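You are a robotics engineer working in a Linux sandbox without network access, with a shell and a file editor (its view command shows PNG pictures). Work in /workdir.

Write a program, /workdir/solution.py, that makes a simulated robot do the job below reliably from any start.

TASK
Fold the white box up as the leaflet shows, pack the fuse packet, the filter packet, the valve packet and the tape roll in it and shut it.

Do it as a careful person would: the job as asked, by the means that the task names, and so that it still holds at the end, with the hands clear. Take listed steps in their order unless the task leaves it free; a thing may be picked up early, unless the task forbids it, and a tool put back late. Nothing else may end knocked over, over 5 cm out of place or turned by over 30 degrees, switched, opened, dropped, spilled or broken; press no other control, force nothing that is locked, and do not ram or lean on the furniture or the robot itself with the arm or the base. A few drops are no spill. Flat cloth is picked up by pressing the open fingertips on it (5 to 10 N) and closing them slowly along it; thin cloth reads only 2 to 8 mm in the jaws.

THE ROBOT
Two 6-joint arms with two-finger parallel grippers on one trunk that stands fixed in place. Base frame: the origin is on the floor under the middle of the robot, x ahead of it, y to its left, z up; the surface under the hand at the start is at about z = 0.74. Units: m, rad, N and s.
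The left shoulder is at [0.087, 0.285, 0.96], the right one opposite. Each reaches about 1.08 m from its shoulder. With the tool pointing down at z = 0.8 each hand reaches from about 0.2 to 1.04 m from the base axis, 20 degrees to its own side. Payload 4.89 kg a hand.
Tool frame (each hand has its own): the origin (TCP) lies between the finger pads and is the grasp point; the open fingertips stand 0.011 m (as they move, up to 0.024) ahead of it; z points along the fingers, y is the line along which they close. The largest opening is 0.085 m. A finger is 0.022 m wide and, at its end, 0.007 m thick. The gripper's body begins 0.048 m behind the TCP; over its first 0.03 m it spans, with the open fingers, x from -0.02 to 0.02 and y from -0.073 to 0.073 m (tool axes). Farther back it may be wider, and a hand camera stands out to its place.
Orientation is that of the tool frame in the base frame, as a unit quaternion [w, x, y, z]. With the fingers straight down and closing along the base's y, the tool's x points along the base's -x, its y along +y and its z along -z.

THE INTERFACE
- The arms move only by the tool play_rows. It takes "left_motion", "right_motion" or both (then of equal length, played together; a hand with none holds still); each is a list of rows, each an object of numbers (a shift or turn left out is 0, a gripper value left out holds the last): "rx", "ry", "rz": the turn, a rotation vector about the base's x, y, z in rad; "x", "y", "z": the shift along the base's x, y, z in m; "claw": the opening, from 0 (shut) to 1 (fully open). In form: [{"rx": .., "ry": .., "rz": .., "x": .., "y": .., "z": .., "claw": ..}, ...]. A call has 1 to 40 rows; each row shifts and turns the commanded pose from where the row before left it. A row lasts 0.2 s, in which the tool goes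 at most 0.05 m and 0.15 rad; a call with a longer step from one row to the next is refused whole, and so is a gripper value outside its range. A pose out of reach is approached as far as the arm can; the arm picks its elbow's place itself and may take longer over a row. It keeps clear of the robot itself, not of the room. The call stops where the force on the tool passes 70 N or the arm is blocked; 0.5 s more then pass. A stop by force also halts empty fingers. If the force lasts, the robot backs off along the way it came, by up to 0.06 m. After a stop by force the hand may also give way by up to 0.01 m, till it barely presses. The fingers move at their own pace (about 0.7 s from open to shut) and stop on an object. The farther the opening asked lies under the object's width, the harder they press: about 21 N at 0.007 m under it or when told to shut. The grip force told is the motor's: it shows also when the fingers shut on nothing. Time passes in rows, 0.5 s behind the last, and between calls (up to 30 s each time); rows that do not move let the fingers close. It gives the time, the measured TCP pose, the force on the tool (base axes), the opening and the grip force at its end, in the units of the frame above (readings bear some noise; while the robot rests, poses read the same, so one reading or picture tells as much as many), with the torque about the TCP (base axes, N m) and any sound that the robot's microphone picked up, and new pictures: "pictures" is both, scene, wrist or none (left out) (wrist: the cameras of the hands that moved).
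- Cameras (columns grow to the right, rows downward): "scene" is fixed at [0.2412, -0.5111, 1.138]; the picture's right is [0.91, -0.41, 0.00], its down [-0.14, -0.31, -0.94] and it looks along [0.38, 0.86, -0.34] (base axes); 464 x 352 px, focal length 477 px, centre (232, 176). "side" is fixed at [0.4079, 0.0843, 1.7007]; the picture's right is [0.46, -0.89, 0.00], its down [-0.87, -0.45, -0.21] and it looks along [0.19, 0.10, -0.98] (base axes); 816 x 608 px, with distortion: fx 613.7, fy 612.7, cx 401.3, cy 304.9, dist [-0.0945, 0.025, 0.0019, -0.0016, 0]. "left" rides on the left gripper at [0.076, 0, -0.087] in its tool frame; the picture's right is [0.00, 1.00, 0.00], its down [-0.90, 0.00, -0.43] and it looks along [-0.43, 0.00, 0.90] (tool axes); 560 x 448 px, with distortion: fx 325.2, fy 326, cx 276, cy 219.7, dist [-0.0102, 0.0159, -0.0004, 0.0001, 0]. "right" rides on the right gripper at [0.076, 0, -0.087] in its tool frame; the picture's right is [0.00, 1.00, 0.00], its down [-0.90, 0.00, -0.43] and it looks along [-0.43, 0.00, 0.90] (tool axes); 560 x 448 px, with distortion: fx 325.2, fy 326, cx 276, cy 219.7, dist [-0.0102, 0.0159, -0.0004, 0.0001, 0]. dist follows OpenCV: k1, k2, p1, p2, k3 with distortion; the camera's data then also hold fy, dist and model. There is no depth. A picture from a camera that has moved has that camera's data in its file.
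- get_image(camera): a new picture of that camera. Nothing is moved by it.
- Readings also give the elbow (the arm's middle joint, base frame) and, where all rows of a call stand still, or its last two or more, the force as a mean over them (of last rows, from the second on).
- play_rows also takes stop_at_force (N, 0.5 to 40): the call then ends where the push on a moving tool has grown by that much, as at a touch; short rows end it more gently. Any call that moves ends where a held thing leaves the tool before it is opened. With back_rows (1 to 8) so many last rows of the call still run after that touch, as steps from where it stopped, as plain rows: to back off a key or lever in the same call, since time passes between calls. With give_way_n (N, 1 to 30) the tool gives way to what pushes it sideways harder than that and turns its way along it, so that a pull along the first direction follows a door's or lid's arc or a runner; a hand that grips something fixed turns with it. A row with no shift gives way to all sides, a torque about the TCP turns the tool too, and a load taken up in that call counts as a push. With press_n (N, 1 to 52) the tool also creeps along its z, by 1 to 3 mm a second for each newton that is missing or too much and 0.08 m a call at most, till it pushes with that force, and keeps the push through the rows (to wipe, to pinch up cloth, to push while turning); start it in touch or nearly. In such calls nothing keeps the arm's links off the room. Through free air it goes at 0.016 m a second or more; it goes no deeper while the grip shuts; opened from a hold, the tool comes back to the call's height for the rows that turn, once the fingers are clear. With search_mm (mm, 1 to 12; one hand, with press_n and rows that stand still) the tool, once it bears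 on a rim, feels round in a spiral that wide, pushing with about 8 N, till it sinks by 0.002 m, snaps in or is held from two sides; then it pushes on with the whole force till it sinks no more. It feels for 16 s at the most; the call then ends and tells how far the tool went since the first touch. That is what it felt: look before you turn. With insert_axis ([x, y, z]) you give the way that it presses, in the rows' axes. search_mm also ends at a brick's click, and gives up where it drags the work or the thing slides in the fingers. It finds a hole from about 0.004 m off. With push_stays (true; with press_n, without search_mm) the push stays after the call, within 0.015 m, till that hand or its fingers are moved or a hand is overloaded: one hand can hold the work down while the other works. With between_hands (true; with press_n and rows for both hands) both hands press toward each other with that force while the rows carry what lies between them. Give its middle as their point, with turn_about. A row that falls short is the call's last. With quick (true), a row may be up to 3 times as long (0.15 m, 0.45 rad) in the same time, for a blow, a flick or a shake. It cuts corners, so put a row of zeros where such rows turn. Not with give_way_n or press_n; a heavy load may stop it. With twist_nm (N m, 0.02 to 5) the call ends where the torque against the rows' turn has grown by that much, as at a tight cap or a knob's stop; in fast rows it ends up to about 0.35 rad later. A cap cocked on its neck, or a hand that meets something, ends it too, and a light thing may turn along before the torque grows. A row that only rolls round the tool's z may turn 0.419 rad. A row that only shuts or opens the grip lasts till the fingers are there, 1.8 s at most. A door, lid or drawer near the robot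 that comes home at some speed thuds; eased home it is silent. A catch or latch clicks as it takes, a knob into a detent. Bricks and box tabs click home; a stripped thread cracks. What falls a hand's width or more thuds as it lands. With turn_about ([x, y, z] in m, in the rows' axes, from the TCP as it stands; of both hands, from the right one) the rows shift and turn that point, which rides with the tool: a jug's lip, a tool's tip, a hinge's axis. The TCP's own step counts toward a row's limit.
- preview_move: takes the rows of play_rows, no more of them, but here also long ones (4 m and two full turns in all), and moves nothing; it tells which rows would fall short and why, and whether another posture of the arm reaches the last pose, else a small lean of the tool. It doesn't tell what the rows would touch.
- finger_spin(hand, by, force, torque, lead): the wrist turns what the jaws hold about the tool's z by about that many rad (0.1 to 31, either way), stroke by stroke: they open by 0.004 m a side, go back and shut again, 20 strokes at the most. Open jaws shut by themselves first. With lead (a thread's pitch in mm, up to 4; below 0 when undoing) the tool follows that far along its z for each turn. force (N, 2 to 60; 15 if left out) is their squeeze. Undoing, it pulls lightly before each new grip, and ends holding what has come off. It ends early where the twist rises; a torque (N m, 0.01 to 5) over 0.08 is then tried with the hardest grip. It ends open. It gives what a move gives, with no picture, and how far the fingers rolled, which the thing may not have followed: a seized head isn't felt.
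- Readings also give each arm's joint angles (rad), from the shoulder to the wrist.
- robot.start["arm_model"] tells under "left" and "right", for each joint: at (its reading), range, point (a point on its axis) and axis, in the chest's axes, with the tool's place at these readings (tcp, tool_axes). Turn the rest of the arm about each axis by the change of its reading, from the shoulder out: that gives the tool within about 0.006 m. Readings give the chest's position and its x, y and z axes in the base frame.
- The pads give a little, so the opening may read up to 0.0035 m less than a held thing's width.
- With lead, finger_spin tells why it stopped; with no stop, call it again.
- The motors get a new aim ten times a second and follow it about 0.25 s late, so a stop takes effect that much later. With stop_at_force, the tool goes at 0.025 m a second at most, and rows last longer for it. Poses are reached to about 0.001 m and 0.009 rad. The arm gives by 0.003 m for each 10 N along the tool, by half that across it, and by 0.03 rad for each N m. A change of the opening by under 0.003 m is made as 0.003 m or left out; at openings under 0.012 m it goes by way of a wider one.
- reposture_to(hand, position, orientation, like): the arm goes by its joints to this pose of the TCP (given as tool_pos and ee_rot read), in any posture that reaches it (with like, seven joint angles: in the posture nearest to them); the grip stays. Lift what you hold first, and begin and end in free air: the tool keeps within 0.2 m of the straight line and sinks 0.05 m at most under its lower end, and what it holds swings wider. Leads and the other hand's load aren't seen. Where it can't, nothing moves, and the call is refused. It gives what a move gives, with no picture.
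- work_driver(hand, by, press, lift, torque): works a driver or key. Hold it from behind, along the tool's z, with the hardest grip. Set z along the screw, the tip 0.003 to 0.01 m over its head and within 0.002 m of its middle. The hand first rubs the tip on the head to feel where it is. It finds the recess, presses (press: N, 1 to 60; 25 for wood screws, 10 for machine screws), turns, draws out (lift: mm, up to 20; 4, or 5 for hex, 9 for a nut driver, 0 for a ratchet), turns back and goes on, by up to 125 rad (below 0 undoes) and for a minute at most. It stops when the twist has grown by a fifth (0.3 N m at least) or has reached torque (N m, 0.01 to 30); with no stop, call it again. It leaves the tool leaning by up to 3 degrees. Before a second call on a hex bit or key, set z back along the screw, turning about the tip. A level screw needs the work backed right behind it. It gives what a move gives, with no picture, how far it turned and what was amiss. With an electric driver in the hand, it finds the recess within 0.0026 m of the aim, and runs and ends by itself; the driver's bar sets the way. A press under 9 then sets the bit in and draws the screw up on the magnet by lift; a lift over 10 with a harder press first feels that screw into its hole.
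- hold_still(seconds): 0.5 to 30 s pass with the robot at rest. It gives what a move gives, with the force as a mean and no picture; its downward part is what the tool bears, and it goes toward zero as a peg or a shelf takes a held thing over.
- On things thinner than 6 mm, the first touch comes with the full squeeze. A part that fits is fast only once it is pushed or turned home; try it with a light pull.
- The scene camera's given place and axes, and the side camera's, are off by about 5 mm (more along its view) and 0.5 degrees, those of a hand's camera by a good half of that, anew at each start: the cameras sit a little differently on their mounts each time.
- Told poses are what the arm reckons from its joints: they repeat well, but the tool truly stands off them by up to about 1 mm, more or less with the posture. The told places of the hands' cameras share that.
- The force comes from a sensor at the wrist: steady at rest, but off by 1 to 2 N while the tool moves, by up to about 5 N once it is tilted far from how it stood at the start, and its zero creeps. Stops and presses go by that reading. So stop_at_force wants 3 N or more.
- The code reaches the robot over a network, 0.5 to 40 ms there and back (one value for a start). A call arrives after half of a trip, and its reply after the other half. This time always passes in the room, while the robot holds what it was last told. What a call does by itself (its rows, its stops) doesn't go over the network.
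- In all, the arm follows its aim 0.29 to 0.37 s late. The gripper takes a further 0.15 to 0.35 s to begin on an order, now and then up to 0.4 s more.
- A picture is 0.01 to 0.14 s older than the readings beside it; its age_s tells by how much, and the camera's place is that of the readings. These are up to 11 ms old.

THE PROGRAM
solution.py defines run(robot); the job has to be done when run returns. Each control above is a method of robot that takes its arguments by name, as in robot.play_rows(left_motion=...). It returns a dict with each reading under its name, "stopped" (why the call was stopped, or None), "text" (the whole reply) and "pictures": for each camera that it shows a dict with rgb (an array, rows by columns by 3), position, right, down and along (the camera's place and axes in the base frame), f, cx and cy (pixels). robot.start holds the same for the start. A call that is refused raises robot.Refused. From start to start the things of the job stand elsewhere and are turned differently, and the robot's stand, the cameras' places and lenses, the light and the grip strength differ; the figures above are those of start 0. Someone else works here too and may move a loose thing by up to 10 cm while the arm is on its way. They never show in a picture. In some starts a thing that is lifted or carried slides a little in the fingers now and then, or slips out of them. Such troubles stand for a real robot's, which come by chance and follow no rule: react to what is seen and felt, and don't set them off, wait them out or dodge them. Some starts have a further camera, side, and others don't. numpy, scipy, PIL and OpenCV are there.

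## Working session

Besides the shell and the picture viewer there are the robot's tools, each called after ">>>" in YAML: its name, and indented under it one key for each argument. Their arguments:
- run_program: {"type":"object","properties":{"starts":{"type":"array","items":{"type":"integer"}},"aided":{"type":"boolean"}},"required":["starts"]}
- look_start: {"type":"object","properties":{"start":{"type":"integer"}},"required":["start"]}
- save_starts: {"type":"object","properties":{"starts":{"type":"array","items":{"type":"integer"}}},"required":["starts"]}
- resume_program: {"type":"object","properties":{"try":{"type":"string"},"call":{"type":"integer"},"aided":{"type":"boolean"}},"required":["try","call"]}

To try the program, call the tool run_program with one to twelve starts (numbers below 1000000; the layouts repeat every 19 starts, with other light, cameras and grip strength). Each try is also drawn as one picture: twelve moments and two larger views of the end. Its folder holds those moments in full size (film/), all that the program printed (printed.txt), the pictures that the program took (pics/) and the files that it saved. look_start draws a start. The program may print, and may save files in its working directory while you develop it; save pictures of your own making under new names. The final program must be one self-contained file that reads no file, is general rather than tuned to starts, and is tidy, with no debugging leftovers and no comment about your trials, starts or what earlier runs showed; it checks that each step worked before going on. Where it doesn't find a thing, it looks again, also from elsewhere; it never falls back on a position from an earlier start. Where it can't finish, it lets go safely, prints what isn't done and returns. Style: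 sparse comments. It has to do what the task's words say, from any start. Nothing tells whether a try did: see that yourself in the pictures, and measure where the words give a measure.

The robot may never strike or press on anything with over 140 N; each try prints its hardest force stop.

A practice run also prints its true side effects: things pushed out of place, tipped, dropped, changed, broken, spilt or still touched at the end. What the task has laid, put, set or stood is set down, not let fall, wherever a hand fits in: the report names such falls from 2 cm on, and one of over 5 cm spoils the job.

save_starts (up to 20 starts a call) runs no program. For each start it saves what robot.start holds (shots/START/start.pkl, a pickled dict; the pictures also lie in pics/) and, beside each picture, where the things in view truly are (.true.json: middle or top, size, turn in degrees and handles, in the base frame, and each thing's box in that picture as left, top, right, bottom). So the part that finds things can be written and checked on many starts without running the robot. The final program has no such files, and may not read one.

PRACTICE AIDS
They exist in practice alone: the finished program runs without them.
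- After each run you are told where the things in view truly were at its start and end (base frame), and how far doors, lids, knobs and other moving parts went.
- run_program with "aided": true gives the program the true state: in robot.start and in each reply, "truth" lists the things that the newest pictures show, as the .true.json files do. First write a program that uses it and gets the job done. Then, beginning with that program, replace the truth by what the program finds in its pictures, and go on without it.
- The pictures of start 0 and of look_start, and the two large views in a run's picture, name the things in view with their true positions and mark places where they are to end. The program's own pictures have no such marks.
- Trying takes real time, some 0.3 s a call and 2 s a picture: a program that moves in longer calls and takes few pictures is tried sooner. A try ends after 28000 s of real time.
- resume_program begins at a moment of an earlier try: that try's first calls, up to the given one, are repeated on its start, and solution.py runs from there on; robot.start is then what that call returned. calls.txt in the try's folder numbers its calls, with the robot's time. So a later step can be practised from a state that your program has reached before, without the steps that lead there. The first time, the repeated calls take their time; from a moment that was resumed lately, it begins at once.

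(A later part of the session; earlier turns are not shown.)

```bash
cd /workdir; sed -n 520,560p src/p4_job.py; cat src/p0_head.py src/p2_things.py src/dev_hook.py; cat mk2.sh
```

```text
            self.go({'left': [on_lid_hinge(86, 12, 42, 4)]}, 3, swing=0.05)
        point = self.carton.local(self.arms.pose('right')[0])
        self.go({'right': [(point + vec(0, -25, 5), attitude), (vec(0, -140, point[2] + 5), attitude)]}, 8)
        return felt

    def press_lid_home(self):
        attitude = lean(-V, 30, 90)
        self.go({'right': [(vec(0, -110, 105), attitude), (vec(0, -50, 100), attitude)]})
        self.go({'right': [(vec(0, -50, z), attitude) for z in (80, 62)],
                 'left': [on_lid_hinge(lid, 12, 42, 4) for lid in (86, 88)]}, 4)
        self.go({'right': [(vec(0, -50, 53), attitude)]}, 3)
        self.arms.wait(5)
        self.go({'left': [on_lid_hinge(90, 10, -20, 0)]}, 4)
        self.go({'right': [(vec(0, -50, 75), attitude)]}, 3)


STEPS = (
    ('finding the box and the goods', Job.survey),
    ('putting the goods aside', Job.clear_goods),
    ('laying the blank straight', Job.square_blank),
    ('folding the sides up', Job.fold_sides),
    ('folding the ears in', Job.fold_ears),
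    ('creasing the inner wall', Job.fold_inner_wall),
    ('rolling the front wall over and locking it', Job.lock_front_wall),
    ('creasing the wings and the flap', Job.crease_lid),
    ('raising the back wall', Job.raise_back_wall),
    ('packing the goods', Job.pack),
    ('shutting the lid', Job.shut),
)


def run(robot):
    job = Job(robot)
    for index, (_, step) in enumerate(STEPS):
        try:
            step(job)
        except (Trouble, robot.Refused) as trouble:
            job.let_go()
            print(f'Stopped: {trouble}.  Not done:', '; '.join(name for name, _ in STEPS[index:]))
            return
    print('The box is folded, packed and shut.')
"""Fold the flat white box, pack the three packets and the tape roll in it, and shut it.

Lengths are in mm, angles in degrees.  The box's own axes start at the middle of its
floor: u runs across it (away from the robot), v toward the lid, z up from the table.
"""
from functools import partial

import cv2
import numpy as np
from scipy.optimize import least_squares
from scipy.spatial.transform import Rotation

HANDS = ('left', 'right')
TABLE = 740.0
CARD = 3.0
U, V, Z = np.eye(3)


class Trouble(Exception):
    """A step did not go as planned."""


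def vec(*values):
    return np.array(values, float)


def cs(angle):
    return np.cos(np.radians(angle)), np.sin(np.radians(angle))


def turn(angle, axis=Z):
    return Rotation.from_rotvec(np.radians(angle) * np.asarray(axis, float))


def lean(toward, angle, yaw=0):
    """A hand turned by yaw about the vertical, its top then tipped toward a direction."""
    return turn(angle, np.cross(Z, toward)) * turn(yaw)


def fold_angle(angle):
    return (angle + 90) % 180 - 90


def white_of(carton, views):
    """The colour of the card in these views, which tells the camera's colour cast."""
    colours = []
    for view in views:
        pixels = np.mgrid[:view.clear.shape[1]:6, :view.clear.shape[0]:6].reshape(2, -1).T.astype(float)
        pixels = pixels[view.sees(pixels)]
        colours.append(sample(view.colour, pixels)[carton.cast(view.eye, view.rays(pixels))[1]])
    colours = np.vstack(colours)
    return np.median(colours - colours[:, 1:2], 0) if len(colours) > 30 else None


def table_edge(carton, views):
    """The x of the table's front edge: walking toward the robot, where the wood ends."""
    xs = GRID[:, 0, 0]
    ends = []
    for view in views:
        colour, seen = table_map(view, view.colour)
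        seen &= ~np.isfinite(carton.cast(view.eye, (GRID - view.eye).reshape(-1, 3))[0]).reshape(seen.shape)
        seen = (cv2.erode(seen.astype(np.uint8), np.ones((5, 5))) > 0) & (np.abs(GRID[..., 1]) < 450)
        tint = np.dstack([colour[..., 0] - colour[..., 1], colour[..., 2] - colour[..., 1], colour[..., 1]])
        wood = np.median(tint[seen & (np.abs(GRID[..., 0] - carton['x'] - 20) < 100)], 0)
        like = np.where((np.abs(tint - wood) < [0.09, 0.17, 0.7]).all(2), 1, -1) * seen
        ends.append(like.sum(1) / (seen.sum(1) + 20))
    woodiness = np.sum(ends, 0) * (xs < carton['x'] + 20)
    return xs[np.cumsum(woodiness).argmin()] + CELL / 2


# ---------------------------------------------------------------- finding the goods

GOODS = {
    'fuse packet': ((55, 35, 17), lambda r, b: (r + 0.5 * b < -0.15) & (b < 0)),
    'filter packet': ((60, 40, 18), lambda r, b: (b - r > 0.2) & (b > 0.08)),
    'valve packet': ((50, 36, 18), lambda r, b: (r + 0.55 * b > 0.3) & (r + b > 0.1)),
    'tape roll': ((44, 44, 17), lambda r, b: (b < -0.56) & (r > 0.28) & (r + b < -0.05)),
}
FAN = np.c_[cs(np.arange(0, 360, 15))]


def rectangle(length, width):
    """Points all round a rectangle that lies on the table."""
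    ring = np.c_[cs(np.arange(0, 360, 3))]
    return np.c_[ring / np.abs(ring).max(1, keepdims=True) * [length / 2, width / 2], np.zeros(len(ring))]


class Thing:
    """One of the goods as it lies: size is its length, width and height, yaw that of its length."""

    def __init__(self, name, size, place, yaw):
        self.name, self.size, self.place, self.yaw = name, vec(*size), vec(*place), fold_angle(yaw)
        self.flat = size[2] == min(size)
        self.sure = False

    def corners(self):
        if self.name == 'tape roll':
            rings = np.array([(c, n, k) for c, n in FAN for k in (-1, 1)])
            shape = rings if self.flat else rings[:, [0, 2, 1]]
        else:
            shape = np.array([(i, j, k) for i in (-1, 1) for j in (-1, 1) for k in (-1, 1)])
        return turn(self.yaw).apply(shape * self.size / 2) + vec(*self.place, TABLE + 1.5 + self.size[2] / 2)

    def outline(self):
        if self.name == 'tape roll' and self.flat:
            return self.place + FAN * self.size[0] / 2
        return self.place + turn(self.yaw).apply(rectangle(*self.size[:2]))[:, :2]


def blobs(name, view, white):
    """Outlines of the patches of this thing's colour, and whether each lies wholly in view."""
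    colour = view.colour - white
    mask = GOODS[name][1](colour[..., 0] - colour[..., 1], colour[..., 2] - colour[..., 1])
    mask = (mask & (view.colour.max(2) > 3.1) & (view.clear > 0)).astype(np.uint8)
    mask = cv2.morphologyEx(mask, cv2.MORPH_OPEN, np.ones((2, 2)))
    solid = cv2.morphologyEx(mask, cv2.MORPH_OPEN, np.ones((3, 3)))
    label_width = int(24 * view.focal[0] / (view.eye[2] - TABLE)) | 1
    count, labels = cv2.connectedComponents(cv2.dilate(mask, np.ones((label_width, label_width))))
    border = cv2.erode(view.clear, np.ones((5, 5))) == 0
    for label in np.flatnonzero(np.bincount(labels[solid > 0], minlength=count) > 40):
        patch = (labels == label) & (mask > 0)
        outline = cv2.convexHull(np.argwhere(patch)[:, ::-1].astype(np.int32))[:, 0] - 0.5
        yield outline, not (patch & border).any()


def fit_thing(name, view, outline):
    """The way of lying that best explains the outline, and by how many mm it misses it."""
    spread = view.on_plane(outline, 10)[:, :2]
    place = (spread.min(0) + spread.max(0)) / 2
    a, b, c = GOODS[name][0]
    fits = []
    for size in dict.fromkeys([(a, b, c), (a, c, b), (b, c, a)]):
        def misfit(values):
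            pixels, depth = view.project(Thing(name, size, values[:2], values[2]).corners())
            return ((pixels @ FAN.T).max(0) - (outline @ FAN.T).max(0)) * depth.mean() / view.focal[0]

        yaw = min(range(0, 180, 12), key=lambda guess: np.abs(misfit(vec(*place, guess))).sum())
        fit = least_squares(misfit, vec(*place, yaw), loss='soft_l1', max_nfev=15)
        fits.append((np.abs(fit.fun).mean() + (0 if size[2] == c else 1), Thing(name, size, fit.x[:2], fit.x[2])))
    return min(fits, key=lambda pair: pair[0])


def find_thing(name, views, whites, edge):
    best = (9.0, None)
    for view in views:
        for outline, whole in blobs(name, view, whites[view.hand]):
            spread = view.on_plane(outline, 10)[:, :2]
            x, y = spread.mean(0)
            if edge + 5 < x < 950 and abs(y) < 650 and 25 < np.ptp(spread, axis=0).max() < 120:
                miss, thing = fit_thing(name, view, outline)
                thing.sure = whole and miss < 3.5
                best = min(best, (miss + (0 if whole else 2), thing), key=lambda pair: pair[0])
    return best[1]




# ---- DEV HOOK
import json, time
np.set_printoptions(precision=1, suppress=True, linewidth=200)
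TN = {'front': 'front wall', 'rim': 'wall top', 'inner': 'inner wall', 'back': 'back wall', 'lid': 'lid', 'flap': 'lid flap'}
for _w, _t in (('far', 'right'), ('near', 'left')):
    TN.update({f'{_w} side': f'{_t} side', f'{_w} front ear': f'{_t} front ear', f'{_w} back ear': f'{_t} back ear', f'{_w} wing': f'{_t} lid wing'})
def short(n): return ''.join(w[0] for w in n.split()) if ' ' in n else n[:3]
_print = print; LOG = open('log.txt', 'w'); SEEN = []
def print(*a, **k):
    if 'file' in k: return _print(*a, **k)
    _print(*a, file=LOG, flush=True); t = str(a[0])
    if t.startswith('#'): SEEN.append(0)
    elif t.startswith('  see[') and SEEN: SEEN[-1] += 1
    if not t.startswith(('#', '  ')) or 'crack' in str(a) or 'thud' in str(a): _print(*a, *([f'[{JOB[0].arms.robot.n}]'] if JOB else []), *([SEEN] if t.startswith(('DONE', 'STOP')) else []))
class Proxy:
    shots = 0
    def __init__(s, robot, n):
        s.r, s.n, s.start, s.Refused, s.truth, s.log = robot, n, robot.start, robot.Refused, {}, open('moves.txt', 'w')
    def __getattr__(s, name):
        def call(**kw):
            out = getattr(s.r, name)(**kw); s.n += 1
            s.shots += bool(out.get('pictures'))
            if out.get('truth'): s.truth = {t['name']: t for t in out['truth']}
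            extra = [l for l in out['text'].split('\n') if l and not l.startswith(('left_', 'right_', 'clock', 'chest', 'left joints', 'right joints', 'stops so far', 'picture', 'left:', 'right:'))]
            if (extra and not kw.get('stop_at_force') and 'pictures' not in kw and name != 'get_image') or any('heard' in l for l in extra): print(f'  [{s.n}]', ' | '.join(extra)[:160])
            if 'left_tool_pos' in out and JOB:
                j = JOB[0]; t = []
                for h in HANDS:
                    w, x, y, z = out[h + '_ee_rot']
                    t.append(f"{h[0].upper()}{j.carton.local(j.arms.tip(h, (1000 * vec(*out[h + '_tool_pos']), Rotation.from_quat([x, y, z, w]))))} F{vec(*out[h + '_contact_force'])} o{out[h + '_opening'] * 1000:.1f}" + (f"g{out[h + '_grasp_force']:.0f}" if out[h + '_opening'] > .002 and out[h + '_grasp_force'] else ''))
                import inspect as I
                st = [f.function for f in I.stack(0) if f.function not in ('call', 'move', 'go', '<genexpr>', 'trace', 'run', '<module>', '<lambda>', 'until')][:2]
                print(s.n, out['clock'], *st, *t, *extra, file=s.log, flush=True)
            return out
        return call
JOB = []
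def report(job, names):
    c, tr = job.carton, job.arms.robot.truth
    b = tr.get('white box')
    s = f"({c['x']:.1f},{c['y']:.1f},{c['yaw']:.1f})" + (f" true({b['centre'][0]*1000:.0f},{b['centre'][1]*1000:.0f},{b['yaw']:.0f})" if b else '')
    for n in TN:
        t = tr.get('white box ' + TN[n])
        if n in names or (t and abs(t['now'] - c[n]) > 6): s += f" {short(n)}={c[n]:.0f}" + (f"/{t['now']:.0f}" if t else '')
    return s
_measure = measure
def measure(expected, views, searches):
    t0 = time.process_time(); c = _measure(expected, views, searches); ranges = [n for q in searches for n in q[0]]; JOB[0].carton = c
    tot, cnt = support(c, views)
    print(f'  see[{JOB[0].arms.robot.n}]', report(JOB[0], ranges), f'sup {tot/max(cnt,1):.2f}x{cnt}')
    json.dump({'expected': expected.state, 'ranges': ranges, 'got': c.state, 'mounts': {h: list(m) for h, m in JOB[0].arms.mounts.items()}, 'truth': JOB[0].arms.robot.truth, 'shot': JOB[0].arms.robot.shots}, open(f'see{JOB[0].arms.robot.n}.json', 'w'))
    return c
_find = find_thing
def find_thing(name, views, whites, edge):
    t = _find(name, views, whites, edge); tr = JOB[0].arms.robot.truth.get(name)
    bad = t is None or not t.sure or not t.flat or (tr and np.abs(t.place - 1000 * vec(*tr['centre'][:2])).max() > 4)
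    if bad and len(views) < 3: print(f'  {short(name)}{name[1]}[{JOB[0].arms.robot.n}]', t and (t.place, round(t.yaw), t.flat, t.sure), tr and (tr['centre'], tr['yaw'], tr['tilt']))
    return t
def dump(job):
    a = job.arms
    return dict(carton=job.carton.state, edge=float(job.edge), whites={h: list(map(float, w)) for h, w in job.whites.items()},
                things={n: t and [list(t.size), list(t.place), float(t.yaw)] for n, t in job.things.items()}, height=a.height,
                mounts={h: list(m) for h, m in a.mounts.items()})
def load(job, d):
    job.carton, job.edge, job.whites = Carton(d['carton']), d['edge'], {h: vec(*w) for h, w in d['whites'].items()}
    job.things = {n: t and Thing(n, *t) for n, t in d['things'].items()}
    job.arms.height = d['height']; job.arms.mounts = {h: vec(*m) for h, m in d['mounts'].items()}
def run(robot):
    p = Proxy(robot, RESUME['call'] if RESUME else 0)
    if 'left_tool_pos' not in p.start: p.start = p.hold_still(seconds=0.5)
    job = Job(p); JOB.append(job); saved = {}
    if RESUME: load(job, RESUME['state'])
    for index, (name, step) in enumerate(STEPS):
        if index < (RESUME['step'] if RESUME else 0): continue
        saved[index] = dict(step=index, call=p.n, state=dump(job)); json.dump(saved, open('steps.json', 'w'))
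        if index > LAST: return
        print(f"#{index} {step.__name__} [{p.n}] t={job.arms.last['clock']:.0f}")
        try:
            step(job)
            if index in (0, 2): print('  ', report(job, ()), 'edge', job.edge, {h[0]: round(v, 1) for h, v in job.arms.height.items()})
        except (Trouble, robot.Refused) as trouble:
            job.let_go(); print('STOPPED', trouble); return
    print('DONE', job.arms.last['clock'])
#!/bin/bash
# mk2.sh            -> final
# mk2.sh dev LAST [RUNDIRPREFIX STEP]
cd /workdir; cat src/p0_head.py src/p1_see.py src/p2_things.py src/p3_arms.py src/p4_job.py > solution.py
if [ "$1" = dev ]; then
  cat src/dev_hook.py >> solution.py
  python3 - "$@" >> solution.py <<'P'
import sys,json,glob
a=sys.argv[1:]
print('LAST =',a[1] if len(a)>1 else 99)
if len(a)>2:
    d=sorted(glob.glob(f'runs/{a[2]}*'))[0]; r=json.load(open(d+'/steps.json'))[a[3]]
    print('RESUME =',repr(r)); sys.stderr.write(f"{d} call {r['call']}\n")
else: print('RESUME = None')
P
  [ -n "$EXTRA" ] && cat $EXTRA >> solution.py
fi
python3 -m py_compile solution.py
```

```bash
cd /workdir; cat src/p1_see.py
```

```text
# ---------------------------------------------------------------- the blank's shape

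def mirrored(outline):
    flipped = [(-u, v) for u, v in outline]
    return flipped[1::-1] + flipped[:1:-1]


def blank_panels():
    """Each panel's parent and its flat outline, anticlockwise, beginning with its crease."""
    panels = {
        'floor': (None, [(-91.5, -81.5), (91.5, -81.5), (91.5, 81.5), (-91.5, 81.5)]),
        'front': ('floor', [(91.5, -81.5), (-91.5, -81.5), (-91.5, -129.7), (91.5, -129.7)]),
        'rim': ('front', [(88.3, -129.7), (-88.3, -129.7), (-88.3, -136.4), (88.3, -136.4)]),
        'inner': ('rim', [(88, -136.4), (-88, -136.4), (-86, -181.7), (86, -181.7)]),
        'back': ('floor', [(-91.5, 81.5), (91.5, 81.5), (91.5, 129.6), (-91.5, 129.6)]),
        'lid': ('back', [(-87, 129.6), (87, 129.6), (87, 282.6), (-87, 282.6)]),
        'flap': ('lid', [(-82.3, 282.6), (82.3, 282.6), (71, 323.4), (-71, 323.4)]),
    }
    paired = {
        'side': ('floor', [(91.5, 78.3), (91.5, -78.3), (139.3, -78.3), (139.3, 78.3)]),
        'front ear': ('side', [(137.3, -78.3), (94, -78.3), (94, -137.4), (126, -137.4), (137.3, -120)]),
        'back ear': ('side', [(94, 78.3), (137.3, 78.3), (137.3, 117), (126, 134.2), (94, 134.2)]),
        'wing': ('lid', [(87, 278.4), (87, 136.3), (96, 139.2), (105, 146.2), (116, 159.4), (127, 180),
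                         (127, 260.4)]),
    }
    for name, (parent, outline) in paired.items():
        for which, shape in (('far ', outline), ('near ', mirrored(outline))):
            panels[which + name] = (which + parent if parent in paired else parent, shape)
    return panels


class Panel:
    def __init__(self, parent, outline, creases):
        self.parent = parent
        corners = np.c_[outline, np.zeros(len(outline))]
        sides = np.roll(corners, -1, 0) - corners
        lengths = np.linalg.norm(sides, axis=1)
        along = sides / lengths[:, None]
        self.pivot, self.axis = corners[0] + Z * CARD / 2, along[0]
        outward = np.cross(along, Z)
        self.normals = np.vstack([outward, Z, -Z])
        self.offsets = np.r_[(outward * corners).sum(1), CARD, 0]
        self.white = np.array([any(np.abs(np.array(crease) @ n[:2] - d).max() < 0.1 for crease in creases)
                               for n, d in zip(outward, self.offsets)] + [True, True])
        marks = [(corner + way * s + Z * z, way) for corner, way, length in zip(corners, along, lengths)
                 for s in np.arange(3, length - 2, 4.5) for z in (0, CARD)]
        off_tabs = [(p, way) for p, way in marks if not (p[1] < -181 and 31 < abs(p[0]) < 69)]
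        self.points, self.tangents = map(np.array, zip(*off_tabs))


def make_panels():
    shapes = blank_panels()
    return {name: Panel(parent, outline,
                        [outline[:2]] + [shape[:2] for above, shape in shapes.values() if above == name])
            for name, (parent, outline) in shapes.items()}


PANELS = make_panels()


class Carton:
    """Where the box is (x, y, yaw) and how far each panel is folded."""

    def __init__(self, state=None):
        self.state = dict(state or dict.fromkeys(['x', 'y', 'yaw', *PANELS], 0.0))

    def __getitem__(self, name):
        return self.state[name]

    def but(self, changes):
        return Carton({**self.state, **changes})

    def world(self, point):
        return vec(self['x'], self['y'], TABLE) + turn(self['yaw']).apply(point)

    def pose(self, point, attitude, *opening):
        return (self.world(point), turn(self['yaw']) * attitude, *opening)

    def local(self, point):
        return turn(-self['yaw']).apply(point - vec(self['x'], self['y'], TABLE))

    def frames(self):
        frames = {}
        for name, panel in PANELS.items():
            if panel.parent is None:
                frames[name] = turn(self['yaw']).as_matrix(), vec(self['x'], self['y'], TABLE)
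            else:
                axes, origin = frames[panel.parent]
                fold = cv2.Rodrigues(panel.axis * np.radians(self[name]))[0]
                frames[name] = axes @ fold, origin + axes @ (panel.pivot - fold @ panel.pivot)
        return frames

    def cast(self, eye, rays):
        """Depth at which each ray meets the box, and whether it meets a white face there."""
        depth, white = np.full(len(rays), np.inf), np.zeros(len(rays), bool)
        for name, (axes, origin) in self.frames().items():
            panel = PANELS[name]
            normals = panel.normals @ axes.T
            slope = rays @ normals.T + 1e-12
            reach = (panel.offsets - normals @ (eye - origin)) / slope
            entry = np.where(slope < 0, reach, -np.inf)
            face, first = entry.argmax(1), entry.max(1)
            hit = (first > 0) & (first < depth) & (first < np.where(slope > 0, reach, np.inf).min(1))
            depth[hit], white[hit] = first[hit], panel.white[face[hit]]
        return depth, white

    def edges(self, view, names=PANELS):
        """Marks on these panels where the view should show white card end."""
        frames = self.frames()
        owner = np.concatenate([[name] * len(PANELS[name].points) for name in names])
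        flat = np.vstack([PANELS[name].points for name in names])
        points = np.vstack([PANELS[name].points @ frames[name][0].T + frames[name][1] for name in names])
        tangents = np.vstack([PANELS[name].tangents @ frames[name][0].T for name in names])
        pixels, depth = view.project(points)
        along = view.project(points + tangents)[0] - pixels
        across = along[:, ::-1] * [1, -1] / (np.linalg.norm(along, axis=1, keepdims=True) + 1e-9)
        keep = view.sees(pixels) & (depth > 30)
        owner, flat, pixels, depth, across = (a[keep] for a in (owner, flat, pixels, depth, across))
        probes = pixels + vec(-1.8, -0.15, 0.15, 1.8)[:, None, None] * across
        met, white = (a.reshape(4, -1) for a in self.cast(view.eye, view.rays(probes.reshape(-1, 2))))
        keep = ((white[0] == white[1]) & (white[1] != white[2]) & (white[2] == white[3])
                & (np.abs(np.where(white[1], met[1], met[2]) - depth) < 3))
        return owner[keep], flat[keep], pixels[keep], np.where(white[1][:, None], across, -across)[keep]


# ---------------------------------------------------------------- pictures

FINGER = np.array([(x, y, z) for xs, ys, z in (((-15, 15), (37, 56), 15), ((-22, 22), (30, 85), -38),
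                                               ((-30, 25), (20, 90), -60)) for x in xs for y in ys], float)


def sample(image, pixels):
    at = np.asarray(pixels, np.float32).reshape(-1, np.shape(pixels)[-2], 2)
    return cv2.remap(image, at[..., 0], at[..., 1], cv2.INTER_LINEAR,
                     borderMode=cv2.BORDER_REPLICATE).reshape(np.shape(pixels)[:-1] + image.shape[2:])


class View:
    """A picture from a wrist camera, taken with open fingers."""

    def __init__(self, hand, picture, tool, mount):
        self.hand = hand
        self.focal, self.centre = vec(picture['f'], picture.get('fy', picture['f'])), vec(picture['cx'], picture['cy'])
        lens = np.array([[self.focal[0], 0, self.centre[0]], [0, self.focal[1], self.centre[1]], [0, 0, 1]])
        rgb = cv2.undistort(np.ascontiguousarray(picture['rgb']), lens, np.array(picture.get('dist', [0] * 5), float))
        self.colour = np.log(cv2.GaussianBlur(rgb.astype(np.float32), (0, 0), 0.8) + 4)
        self.warmth = np.clip(self.colour[..., 0] - self.colour[..., 2], -0.5, 1.1)
        self.blue = np.exp(self.colour[..., 2])
        self.told = 1000 * vec(*picture['position']), np.array([picture[k] for k in ('right', 'down', 'along')])
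        self.mount(mount)
        self.clear = np.zeros(rgb.shape[:2], np.uint8)
        self.clear[6:-24, 6:-6] = 1
        for side in (1, -1):
            outline = self.project(tool[0] + tool[1].apply(FINGER * [1, side, 1]))[0]
            cv2.fillConvexPoly(self.clear, cv2.convexHull(outline.astype(np.int32)), 0)
        self.grid = np.argwhere(self.clear[::8, ::8])[:, ::-1] * 8.0
        wood = np.percentile(self.warmth[self.clear > 0], 70)
        self.card = np.clip((wood - 0.25 - self.warmth) / 0.1, -1, 1).astype(np.float32)

    def mount(self, error):
        """Correct the told place by a shift and a turn in the camera's own axes."""
        eye, axes = self.told
        self.eye, self.axes = eye + error[:3] @ axes, cv2.Rodrigues(np.radians(error[3:]))[0] @ axes

    def project(self, points):
        seen = (points - self.eye) @ self.axes.T
        return self.centre + self.focal * seen[..., :2] / np.maximum(seen[..., 2:], 1), seen[..., 2]

    def rays(self, pixels):
        return np.c_[(pixels - self.centre) / self.focal, np.ones(len(pixels))] @ self.axes

    def on_plane(self, pixels, height):
        rays = self.rays(pixels)
        return self.eye + rays * ((TABLE + height - self.eye[2]) / np.minimum(rays[:, 2:], -1e-3))

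    def sees(self, pixels):
        at = np.clip(np.round(pixels).astype(int), 0, np.array(self.clear.shape[::-1]) - 1)
        return self.clear[at[..., 1], at[..., 0]] > 0

    def contrast(self, pixels, outward, width):
        """How plainly card gives way to something warmer at these places, from -1 to 1."""
        step = sample(self.warmth, pixels + width * outward) - sample(self.warmth, pixels - width * outward)
        return np.clip(step / 0.25, -1, 1)

    def nearest_edge(self, pixels, outward, reach):
        """The edge is picked by its change of colour, then placed by its change of brightness."""
        offsets = np.arange(-reach - 3, reach + 3.1, 0.5)
        line = pixels[:, None] + offsets[:, None] * outward[:, None]
        aside = outward[:, None, ::-1] * [1, -1]
        warmth, blue = (sum(sample(image, line + k * aside) for k in (-1.5, 0, 1.5)) / 3
                        for image in (self.warmth, self.blue))
        offsets = offsets[2:-2]
        rise = warmth[:, 4:] - warmth[:, :-4]
        best = (rise * (1 - 0.4 * (offsets / reach) ** 2) * (np.abs(offsets) <= reach)).argmax(1)
        peak = rise[np.arange(len(best)), best]
        near = np.abs(offsets - offsets[best, None]) < 2.6
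        change = near * (np.abs(blue[:, 4:] - blue[:, :-4]) / (near * blue[:, 2:-2]).max(1, keepdims=True) + 0.2 * rise)
        weight = np.clip(change - 0.6 * change.max(1, keepdims=True), 0, None) + 1e-9
        found = pixels + outward * (weight @ offsets / weight.sum(1) - 0.4)[:, None]
        return found, (peak > 0.09) & self.sees(found)


# ---------------------------------------------------------------- finding the box

CELL = 4.0
GRID = np.stack(np.meshgrid(np.arange(0, 1100, CELL), np.arange(-520, 760, CELL), [TABLE], indexing='ij'), -1)[:, :, 0]


def table_map(view, image):
    pixels, depth = view.project(GRID)
    return sample(image, pixels), view.sees(pixels) & (depth > 30)


def locate(carton, views, yaws):
    """Coarse search of the whole table for the box's white shape."""
    half = 90
    patch = np.stack(np.meshgrid(*[np.arange(-half, half + 1) * CELL] * 2, [0], indexing='ij'), -1)[:, :, 0]
    pairs = []
    for view in views:
        card = np.multiply(*table_map(view, view.card))
        rays = (patch + carton.world(0 * Z) - view.eye).reshape(-1, 3)
        shape = np.isfinite(carton.cast(view.eye, rays)[0]).reshape(patch.shape[:2]).astype(np.float32)
        rim = cv2.dilate(shape, np.ones((9, 9))) - shape
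        core = cv2.erode(shape, np.ones((9, 9)))
        pairs.append((np.pad(card, half), shape - 0.8 * core - rim))
    best = (-np.inf,)
    for yaw in yaws:
        spin = cv2.getRotationMatrix2D((half, half), yaw - carton['yaw'], 1)
        score = sum(cv2.matchTemplate(card, cv2.warpAffine(shape, spin, shape.shape), cv2.TM_CCORR)
                    for card, shape in pairs)
        x, y, _ = GRID[np.unravel_index(score.argmax(), score.shape)]
        best = max(best, (score.max(), x, y, yaw))
    return carton.but(dict(zip(('x', 'y', 'yaw'), best[1:])))


def refine(carton, views, free=(), reaches=(8, 4, 2.5), names=PANELS, mounts=None):
    """Fit the box's place, the free folds and, if given, the cameras' mounts to the edges seen."""
    keys = ['x', 'y', 'yaw', *free]
    hands = list(mounts or ())
    for reach in reaches:
        matches = []
        for view in views:
            owner, flat, pixels, outward = carton.edges(view, names)
            if len(owner):
                found, ok = view.nearest_edge(pixels, outward, reach)
                groups = [(name, ok & (owner == name)) for name in set(owner[ok])]
                matches += [(view, name, flat[k], found[k], outward[k]) for name, k in groups]
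        first = np.r_[[carton[k] for k in keys], [e for hand in hands for e in mounts[hand]]]

        def misfit(values):
            errors = dict(zip(hands, values[len(keys):].reshape(-1, 6)))
            for each in views if errors else ():
                each.mount(errors[each.hand])
            frames = carton.but(dict(zip(keys, values))).frames()
            gaps = [((each.project(flat @ frames[name][0].T + frames[name][1])[0] - found) * outward).sum(1)
                    for each, name, flat, found, outward in matches]
            priors = [0.02 * (values - first)[:len(keys)]] + [e / np.repeat([3.0, 0.3], 3) for e in errors.values()]
            return np.concatenate(gaps + priors)

        values = least_squares(misfit, first, loss='cauchy', f_scale=reach / 4, max_nfev=12).x
        misfit(values)
        carton = carton.but(dict(zip(keys, values)))
        for hand, error in zip(hands, values[len(keys):].reshape(-1, 6)):
            mounts[hand] = error
    return carton


def support(carton, views, names=PANELS, width=2.0):
    """The summed contrast along these panels' edges, and the number of marks on them."""
    total = count = 0
    for view in views:
        _, _, pixels, outward = carton.edges(view, names)
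        if len(pixels):
            total, count = total + view.contrast(pixels, outward, width).sum(), count + len(pixels)
    return total, count


def agreement(carton, views, names=PANELS):
    """How well the views bear the box out, by its edges and by what its shape covers."""
    total, count = support(carton, views, names)
    return total - 0.2 * count + sum(
        sample(view.card, view.grid) @ np.isfinite(carton.cast(view.eye, view.rays(view.grid))[0]) for view in views)


def family(name):
    return [name] + [kin for child, panel in PANELS.items() if panel.parent == name for kin in family(child)]


def span(names, low, high):
    return [[{name: angle} for angle in range(low, high + 1, 2)] for name in names]


def measure(expected, views, searches):
    """Find the box again, then some of its folds: each search is a list of guesses at them."""
    free = [name for search in searches for name in search[0]]
    fixed = [name for name in PANELS if not any(name in family(each) for each in free)]
    places = expected, locate(expected, views, expected['yaw'] + np.arange(-30, 31, 3))
    carton = max((refine(place, views, names=fixed) for place in places), key=lambda c: support(c, views, fixed)[0])
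    for index, search in enumerate(searches):
        later = [kin for each in searches[index + 1:] for name in each[0] for kin in family(name)]
        names = [name for name in PANELS if name not in later]
        carton = max(map(carton.but, search), key=partial(agreement, views=views, names=names))
    return max((refine(carton, views, each, reaches=(4, 3, 2.5)) for each in (free, ())),
               key=partial(agreement, views=views))
```

```bash
cd /workdir; cat runs/058_start13/log.txt | cut -c1-260; ls runs/058_start13
```

```text
#0 survey [0] t=0
   (490.6,-2.1,3.4) true(491,-1,3) edge 286.0 {'l': 0.0, 'r': 0.0}
#1 clear_goods [4] t=10
#2 square_blank [49] t=108
  see[70] (436.1,18.8,0.0) true(436,20,0) sup 0.79x568
   (436.1,18.8,0.0) true(436,20,0) edge 286.0 {'l': np.float64(0.3), 'r': np.float64(0.1)}
#3 fold_sides [70] t=159
  see[82] (435.6,18.3,0.6) true(435,20,0) fs=92/92 ffe=-38/-37 fbe=-34 sup 0.84x628
  see[94] (431.9,19.8,0.7) true(431,21,1) ns=0 nfe=0/0 nbe=0 sup 0.85x617
  see[106] (432.5,21.3,2.5) true(432,23,2) ns=6 nfe=0/1 nbe=2 sup 0.85x625
  see[118] (430.6,22.6,3.5) true(430,24,3) ns=6 nfe=-6/0 nbe=4 sup 0.84x616
  see[130] (430.4,23.4,5.1) true(430,25,5) ns=6 nfe=0/0 nbe=2 sup 0.81x631
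STOPPED it did not take after several tries
calls.txt
film
film.png
log.txt
moves.txt
pics
printed.txt
see106.json
see118.json
see130.json
see70.json
see82.json
see94.json
solution.py
steps.json
```

```bash
cd /workdir; sed -n '60,135p' runs/058_start13/moves.txt | cut -c1-220
```

```text
60 132.8 look look_over_blank L[ -0.2 239.6 229.7] F[-0.1  0.  -0.1] o85.1g0 R[  -0.2 -100.4  229.8] F[ 0.3 -0.6 -0.7] o85.1
61 137.0 look look_over_blank L[ -0.2 240.  229.6] F[-0.3  0.   0.1] o85.1g0 R[   0.2 -100.   229.8] F[ 0.1 -0.4  0. ] o85.1
62 140.7 look look_over_blank L[ -0.2 240.  229.6] F[-0.4  0.  -0.1] o85.1g0 R[  0.3 -99.9 229.7] F[ 0.3  0.  -0.1] o85.1g0
63 144.6 hover feel_heights L[  0.3 199.9  90.6] F[ 0.1 -0.2  0.7] o0.0 R[  0.8 -49.9  90.5] F[0.1 0.  0.2] o0.0
64 146.6 feel_heights square_blank L[  0.9 199.6  11. ] F[ 0.3 -0.2  0.4] o0.0 R[  0.6 -50.1  10.9] F[ 0.7 -0.1  0.3] o0.0
65 149.1 feel_heights square_blank L[  0.5 199.8   3.1] F[0.1 0.2 0.9] o0.0 R[  0.4 -50.2  10.8] F[ 0.  -0.5  0.4] o0.0 stopped in row 10 (left hand): the force on the tool changed by as much as was asked; the commanded 
66 150.0 feel_heights square_blank L[ -0.3 200.4   9.8] F[ 0.  -0.2 -0.5] o0.0 R[  0.4 -50.2  10.8] F[ 0.1 -0.5  0.4] o0.0
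67 152.8 feel_heights square_blank L[ -0.2 200.3   9.8] F[ 0.  -0.2 -0.4] o0.0 R[  0.5 -50.1   2.9] F[0.3 0.2 0.9] o0.0 stopped in row 11 (right hand): the force on the tool changed by as much as was asked; the commanded
68 153.7 feel_heights square_blank L[ -0.2 200.3   9.8] F[ 0.  -0.1 -0.1] o0.0 R[ -0.4 -49.8  10. ] F[ 0.8  0.  -0.6] o0.0
69 155.2 rise inspect L[ -0.2 200.4 100.3] F[ 0.1 -0.6 -0.4] o0.0 R[  0.  -50.3 100.2] F[ 0.6  0.4 -0.4] o0.0
70 158.9 look inspect L[ -0.6 255.6 200.2] F[ 0.  -0.4 -0.5] o85.1g0 R[  -0.5 -100.5  199.6] F[ 0.1  0.1 -0.5] o85.1
71 163.1 hover fold L[158.6  -0.2  89.4] F[-0.1  0.6  0.2] o0.0 R[  1.1 -45.   90.4] F[-0.3 -0.5  0.5] o0.0
72 165.0 hold fold L[158.5   0.1  89.2] F[-0.2  0.2  0.4] o0.0 R[  0.9 -44.8  10.5] F[-0.6  0.4  0.5] o0.0
73 166.9 hold fold L[158.3   0.4  89.6] F[-0.3  0.1  0.4] o0.0 R[  1.2 -46.5   3. ] F[-6.8  7.8 40.2] o0.0
74 168.0 hold fold L[158.    0.3  89.7] F[-0.3  0.1  0.4] o0.0 R[  1.2 -46.5   2.9] F[-11.8   1.7  51.7] o0.0
75 170.9 fold fold_each L[158.8   0.3   7.2] F[ 0.2 -0.2  0.2] o0.0 R[  1.4 -46.6   2.9] F[-11.5   1.5  52. ] o0.0
76 172.2 fold fold_each L[158.8  -0.1  -0.3] F[-1.3  0.7  3.2] o0.0 R[  1.4 -46.6   2.9] F[-11.1   1.6  51.6] o0.0
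77 178.1 fold fold_each L[103.2   0.3  35.7] F[ 4.6 -0.6  2.1] o0.0 R[  0.9 -46.6   2.9] F[-12.4   0.8  52.1] o0.0
78 182.4 fold fold_each L[71.8  0.1 16.5] F[12.1 -1.  19.5] o0.0 R[  1.  -46.6   2.9] F[-12.1   1.2  51.9] o0.0
79 188.9 wait fold L[69.   0.4 11.4] F[ 7.9 -2.3  8.6] o0.0 R[  1.1 -46.6   2.9] F[-11.7   1.1  51.9] o0.0
80 192.2 fold fold_each L[148.8   0.4  28.2] F[-0.3 -0.3  0.1] o0.0 R[  1.2 -46.6   2.9] F[-11.2   1.2  51.6] o0.0
81 194.9 rise inspect L[149.5   0.9  98.9] F[ 0.3 -0.7 -0.2] o0.0 R[  1.  -48.  100.3] F[-0.5  0.2 -0.2] o0.0
82 198.6 look inspect L[  0.1 255.2 198.7] F[ 0.1 -0.7 -0.2] o85.1 R[  1.5 -99.7 200.2] F[-0.2  0.1 -0.4] o84.8g0
83 211.2 hover fold L[-0.7 50.4 90.3] F[ 0.4 -0.3  0. ] o0.0 R[-159.2   -0.7   90.1] F[ 0.6 -0.5 -0.2] o0.0
84 213.3 hold fold L[-0.8 50.2 11.1] F[ 0.7 -1.1  0.2] o0.0 R[-159.1   -0.7   90.1] F[ 0.2 -0.4 -0.5] o0.0
85 215.2 hold fold L[-0.2 52.   3. ] F[ -4.4 -10.4  40.8] o0.0 R[-159.6   -0.9   90.3] F[ 0.5 -0.1 -0.2] o0.0
86 216.5 hold fold L[-0.2 52.   3. ] F[10.1 -3.8 43.9] o0.0 R[-159.4   -0.8   90.2] F[ 0.4 -0.5 -0.4] o0.0
87 218.4 fold fold_each L[-0.2 52.1  3. ] F[ 9.5 -3.8 44.1] o0.0 R[-159.2   -0.8    7.4] F[ 0.8  0.  -0.1] o0.0
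88 219.7 fold fold_each L[-0.3 52.1  3. ] F[10.2 -3.8 44.6] o0.0 R[-159.7   -0.8   -1.1] F[ 0.1  0.3 -0.2] o0.0
89 225.6 fold fold_each L[-0.4 52.2  2.7] F[ 8.8 -3.7 44.9] o0.0 R[-102.8   -0.8   36.2] F[-0.2 -0.3 -0.1] o0.0
90 229.9 fold fold_each L[-0.5 52.2  2.7] F[ 8.7 -3.  44.8] o0.0 R[-66.8  -1.4   8.8] F[-0.5 -1.   0.6] o0.0
91 236.4 wait fold L[-0.7 52.2  2.7] F[ 8.  -3.  45.1] o0.0 R[-66.7  -1.4   8.8] F[-0.3 -0.9  0.3] o0.0
92 239.7 fold fold_each L[-0.8 52.3  2.7] F[ 7.9 -2.8 44.9] o0.0 R[-150.2   -1.9   28.7] F[ 0.4 -0.1  0. ] o0.0
93 241.4 rise inspect L[ -7.4  53.4 100.5] F[ 0.5 -0.9 -0.2] o0.0 R[-150.2   -2.1   99.7] F[ 0.   0.3 -0.6] o0.0
94 245.2 look inspect L[ -0.1 255.2 200.1] F[ 0.2 -0.5  0. ] o85.1 R[  -1.4 -101.6  199. ] F[-0.3 -0.1 -0.1] o85.1g0
95 257.5 hover fold L[-1.5 50.3 91.1] F[ 0.9 -0.4  0. ] o0.0 R[-158.1   -0.3   89.9] F[ 0.8  0.  -0.7] o0.0
96 259.4 hold fold L[-0.2 49.9 11.5] F[ 0.7 -0.7  0.1] o0.0 R[-158.    -0.3   90. ] F[ 0.9 -0.2 -0.3] o0.0
97 261.3 hold fold L[-0.7 51.4  2.7] F[ -3.6 -10.   37.9] o0.0 R[-158.5   -0.5   90.2] F[ 0.6 -0.1 -0.3] o0.0
98 262.6 hold fold L[-0.6 51.5  2.7] F[ 9.2 -3.  47.4] o0.0 R[-158.4   -0.5   90.2] F[ 0.5 -0.1 -0.4] o0.0
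99 264.5 fold fold_each L[-0.7 51.5  2.7] F[ 9.1 -2.8 47.3] o0.0 R[-158.7   -0.6    8. ] F[ 0.6 -0.1 -0.4] o0.0
100 265.8 fold fold_each L[-0.8 51.5  2.7] F[ 8.9 -3.  47.1] o0.0 R[-158.6   -0.6   -0.8] F[0.4 0.  0.1] o0.0
101 271.7 fold fold_each L[ 0.8 52.3  2.8] F[11.8 -1.2 45.8] o0.0 R[-101.9   -0.7   36. ] F[-0.3 -0.3 -0.3] o0.0
102 276.0 fold fold_each L[ 0.6 52.3  2.8] F[11.4 -1.2 46.4] o0.0 R[-66.2  -0.8   9.4] F[-0.6 -0.5  0.3] o0.0
103 282.5 wait fold L[ 0.2 52.3  2.8] F[10.7 -1.1 46.4] o0.0 R[-66.2  -0.8   9.4] F[-0.9 -0.6  0.4] o0.0
104 285.8 fold fold_each L[ 0.3 52.2  2.8] F[10.3 -0.9 46.3] o0.0 R[-149.8   -1.6   29.3] F[0.4 0.2 0. ] o0.0
105 287.5 rise inspect L[ -7.4  52.5 100.5] F[ 0.5 -1.  -0.9] o0.0 R[-149.5   -1.1   99.5] F[ 0.3 -0.2 -0.3] o0.0
106 291.2 look inspect L[ -0.8 255.1 200.2] F[ 0.1 -0.7 -0.2] o85.1g0 R[  -0.3 -101.8  199.4] F[ 0.1 -0.3 -0.7] o85.1g0
107 304.0 hover fold L[-0.2 49.2 89.5] F[ 0.7 -0.8  0. ] o0.0 R[-158.7    0.6   89.4] F[ 0.6 -0.4  0.3] o0.0
108 305.9 hold fold L[ 0.5 49.6 10.6] F[ 0.6 -0.7  0.2] o0.0 R[-158.6    0.5   89.6] F[ 0.5 -0.3 -0.1] o0.0
109 307.8 hold fold L[ 0.4 51.   2.8] F[ -5.6 -10.3  40.1] o0.0 R[-159.2    1.    90.2] F[ 0.7 -0.5 -0.3] o0.0
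110 309.1 hold fold L[ 0.3 51.1  2.8] F[10.2 -1.2 47. ] o0.0 R[-159.     1.1   90.1] F[ 0.8 -0.7  0. ] o0.0
111 311.1 fold fold_each L[ 0.3 51.1  2.8] F[ 9.6 -1.2 46.8] o0.0 R[-159.     0.8    7.9] F[ 0.5  0.1 -0.3] o0.0
112 312.4 fold fold_each L[ 0.3 51.1  2.8] F[ 9.7 -1.2 47.1] o0.0 R[-159.1    1.6   -0.6] F[ 0.8 -0.2 -0.1] o0.0
113 318.3 fold fold_each L[ 1.  52.   2.9] F[10.9  1.2 46.4] o0.0 R[-101.9    1.3   36.1] F[ 0.   0.  -0.1] o0.0
114 322.6 fold fold_each L[ 0.8 51.9  3. ] F[10.3  1.  46.6] o0.0 R[-65.8   1.4   9.1] F[-0.7 -0.8  0. ] o0.0
115 329.1 wait fold L[ 0.5 51.8  2.9] F[10.   1.2 46.5] o0.0 R[-65.9   1.4   9. ] F[-0.6 -0.8  0.1] o0.0
116 332.4 fold fold_each L[ 0.4 51.9  2.9] F[ 9.6  1.1 46.6] o0.0 R[-149.8    0.8   28.7] F[ 0.5 -0.3 -0.1] o0.0
117 334.1 rise inspect L[ -7.1  51.9 100. ] F[ 0.8 -0.9 -1.2] o0.0 R[-149.8    0.7   99.4] F[ 0.5 -0.3 -0.3] o0.0
118 337.8 look inspect L[  0.3 254.6 199.8] F[ 0.1 -0.7 -0.5] o85.1 R[ -0.2 -99.6 199. ] F[ 0.1  0.1 -0.2] o85.1
119 350.6 hover fold L[-0.6 50.  90.7] F[ 1.  -0.8 -0.8] o0.0 R[-159.     0.1   90.3] F[ 0.5  0.4 -0.1] o0.0
120 352.5 hold fold L[ 0.2 50.1 11. ] F[ 0.7 -0.8  0. ] o0.0 R[-158.9    0.1   90.5] F[ 0.4 -0.1  0. ] o0.0
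121 354.4 hold fold L[-0.5 51.9  2.7] F[ -3.1 -11.   38.3] o0.0 R[-159.4   -0.1   90.7] F[0.4 0.1 0.3] o0.0
122 355.7 hold fold L[-0.6 52.   2.6] F[ 8.9  0.1 48. ] o0.0 R[-159.3    0.    90.6] F[ 0.6 -0.1  0.1] o0.0
123 357.6 fold fold_each L[-0.7 52.   2.6] F[ 8.9 -0.4 48.2] o0.0 R[-159.3    0.2    8.2] F[ 0.2 -0.2  0. ] o0.0
124 358.9 fold fold_each L[-0.6 52.   2.6] F[ 8.5 -0.1 47.8] o0.0 R[-159.1    0.2   -0.6] F[ 0.2 -0.1 -0.2] o0.0
125 364.8 fold fold_each L[ 1.  52.7  2.7] F[13.1  1.9 47.2] o0.0 R[-102.1    0.5   36.5] F[ 0.3 -0.1  0.2] o0.0
126 369.1 fold fold_each L[ 0.7 52.7  2.7] F[12.6  1.7 47. ] o0.0 R[-66.3  -0.    9.5] F[-0.7 -0.7  0.6] o0.0
127 375.7 wait fold L[ 0.4 52.7  2.7] F[11.6  1.7 47.1] o0.0 R[-66.4  -0.1   9.4] F[-0.7 -0.9  0.7] o0.0
128 379.0 fold fold_each L[ 0.6 52.6  2.8] F[11.6  1.3 47.1] o0.0 R[-150.     0.4   29. ] F[ 0.4  0.2 -0.4] o0.0
129 380.7 rise inspect L[-7.1 52.4 99.7] F[ 1.  -0.6 -1.4] o0.0 R[-149.9    0.2  100. ] F[ 0.1  0.  -0.5] o0.0
130 384.4 look inspect L[  0.  254.7 200.1] F[ 0.3 -0.5 -0.2] o85.1g0 R[ -0.6 -99.  200.1] F[ 0.3 -0.4 -0.5] o85.1g0
```

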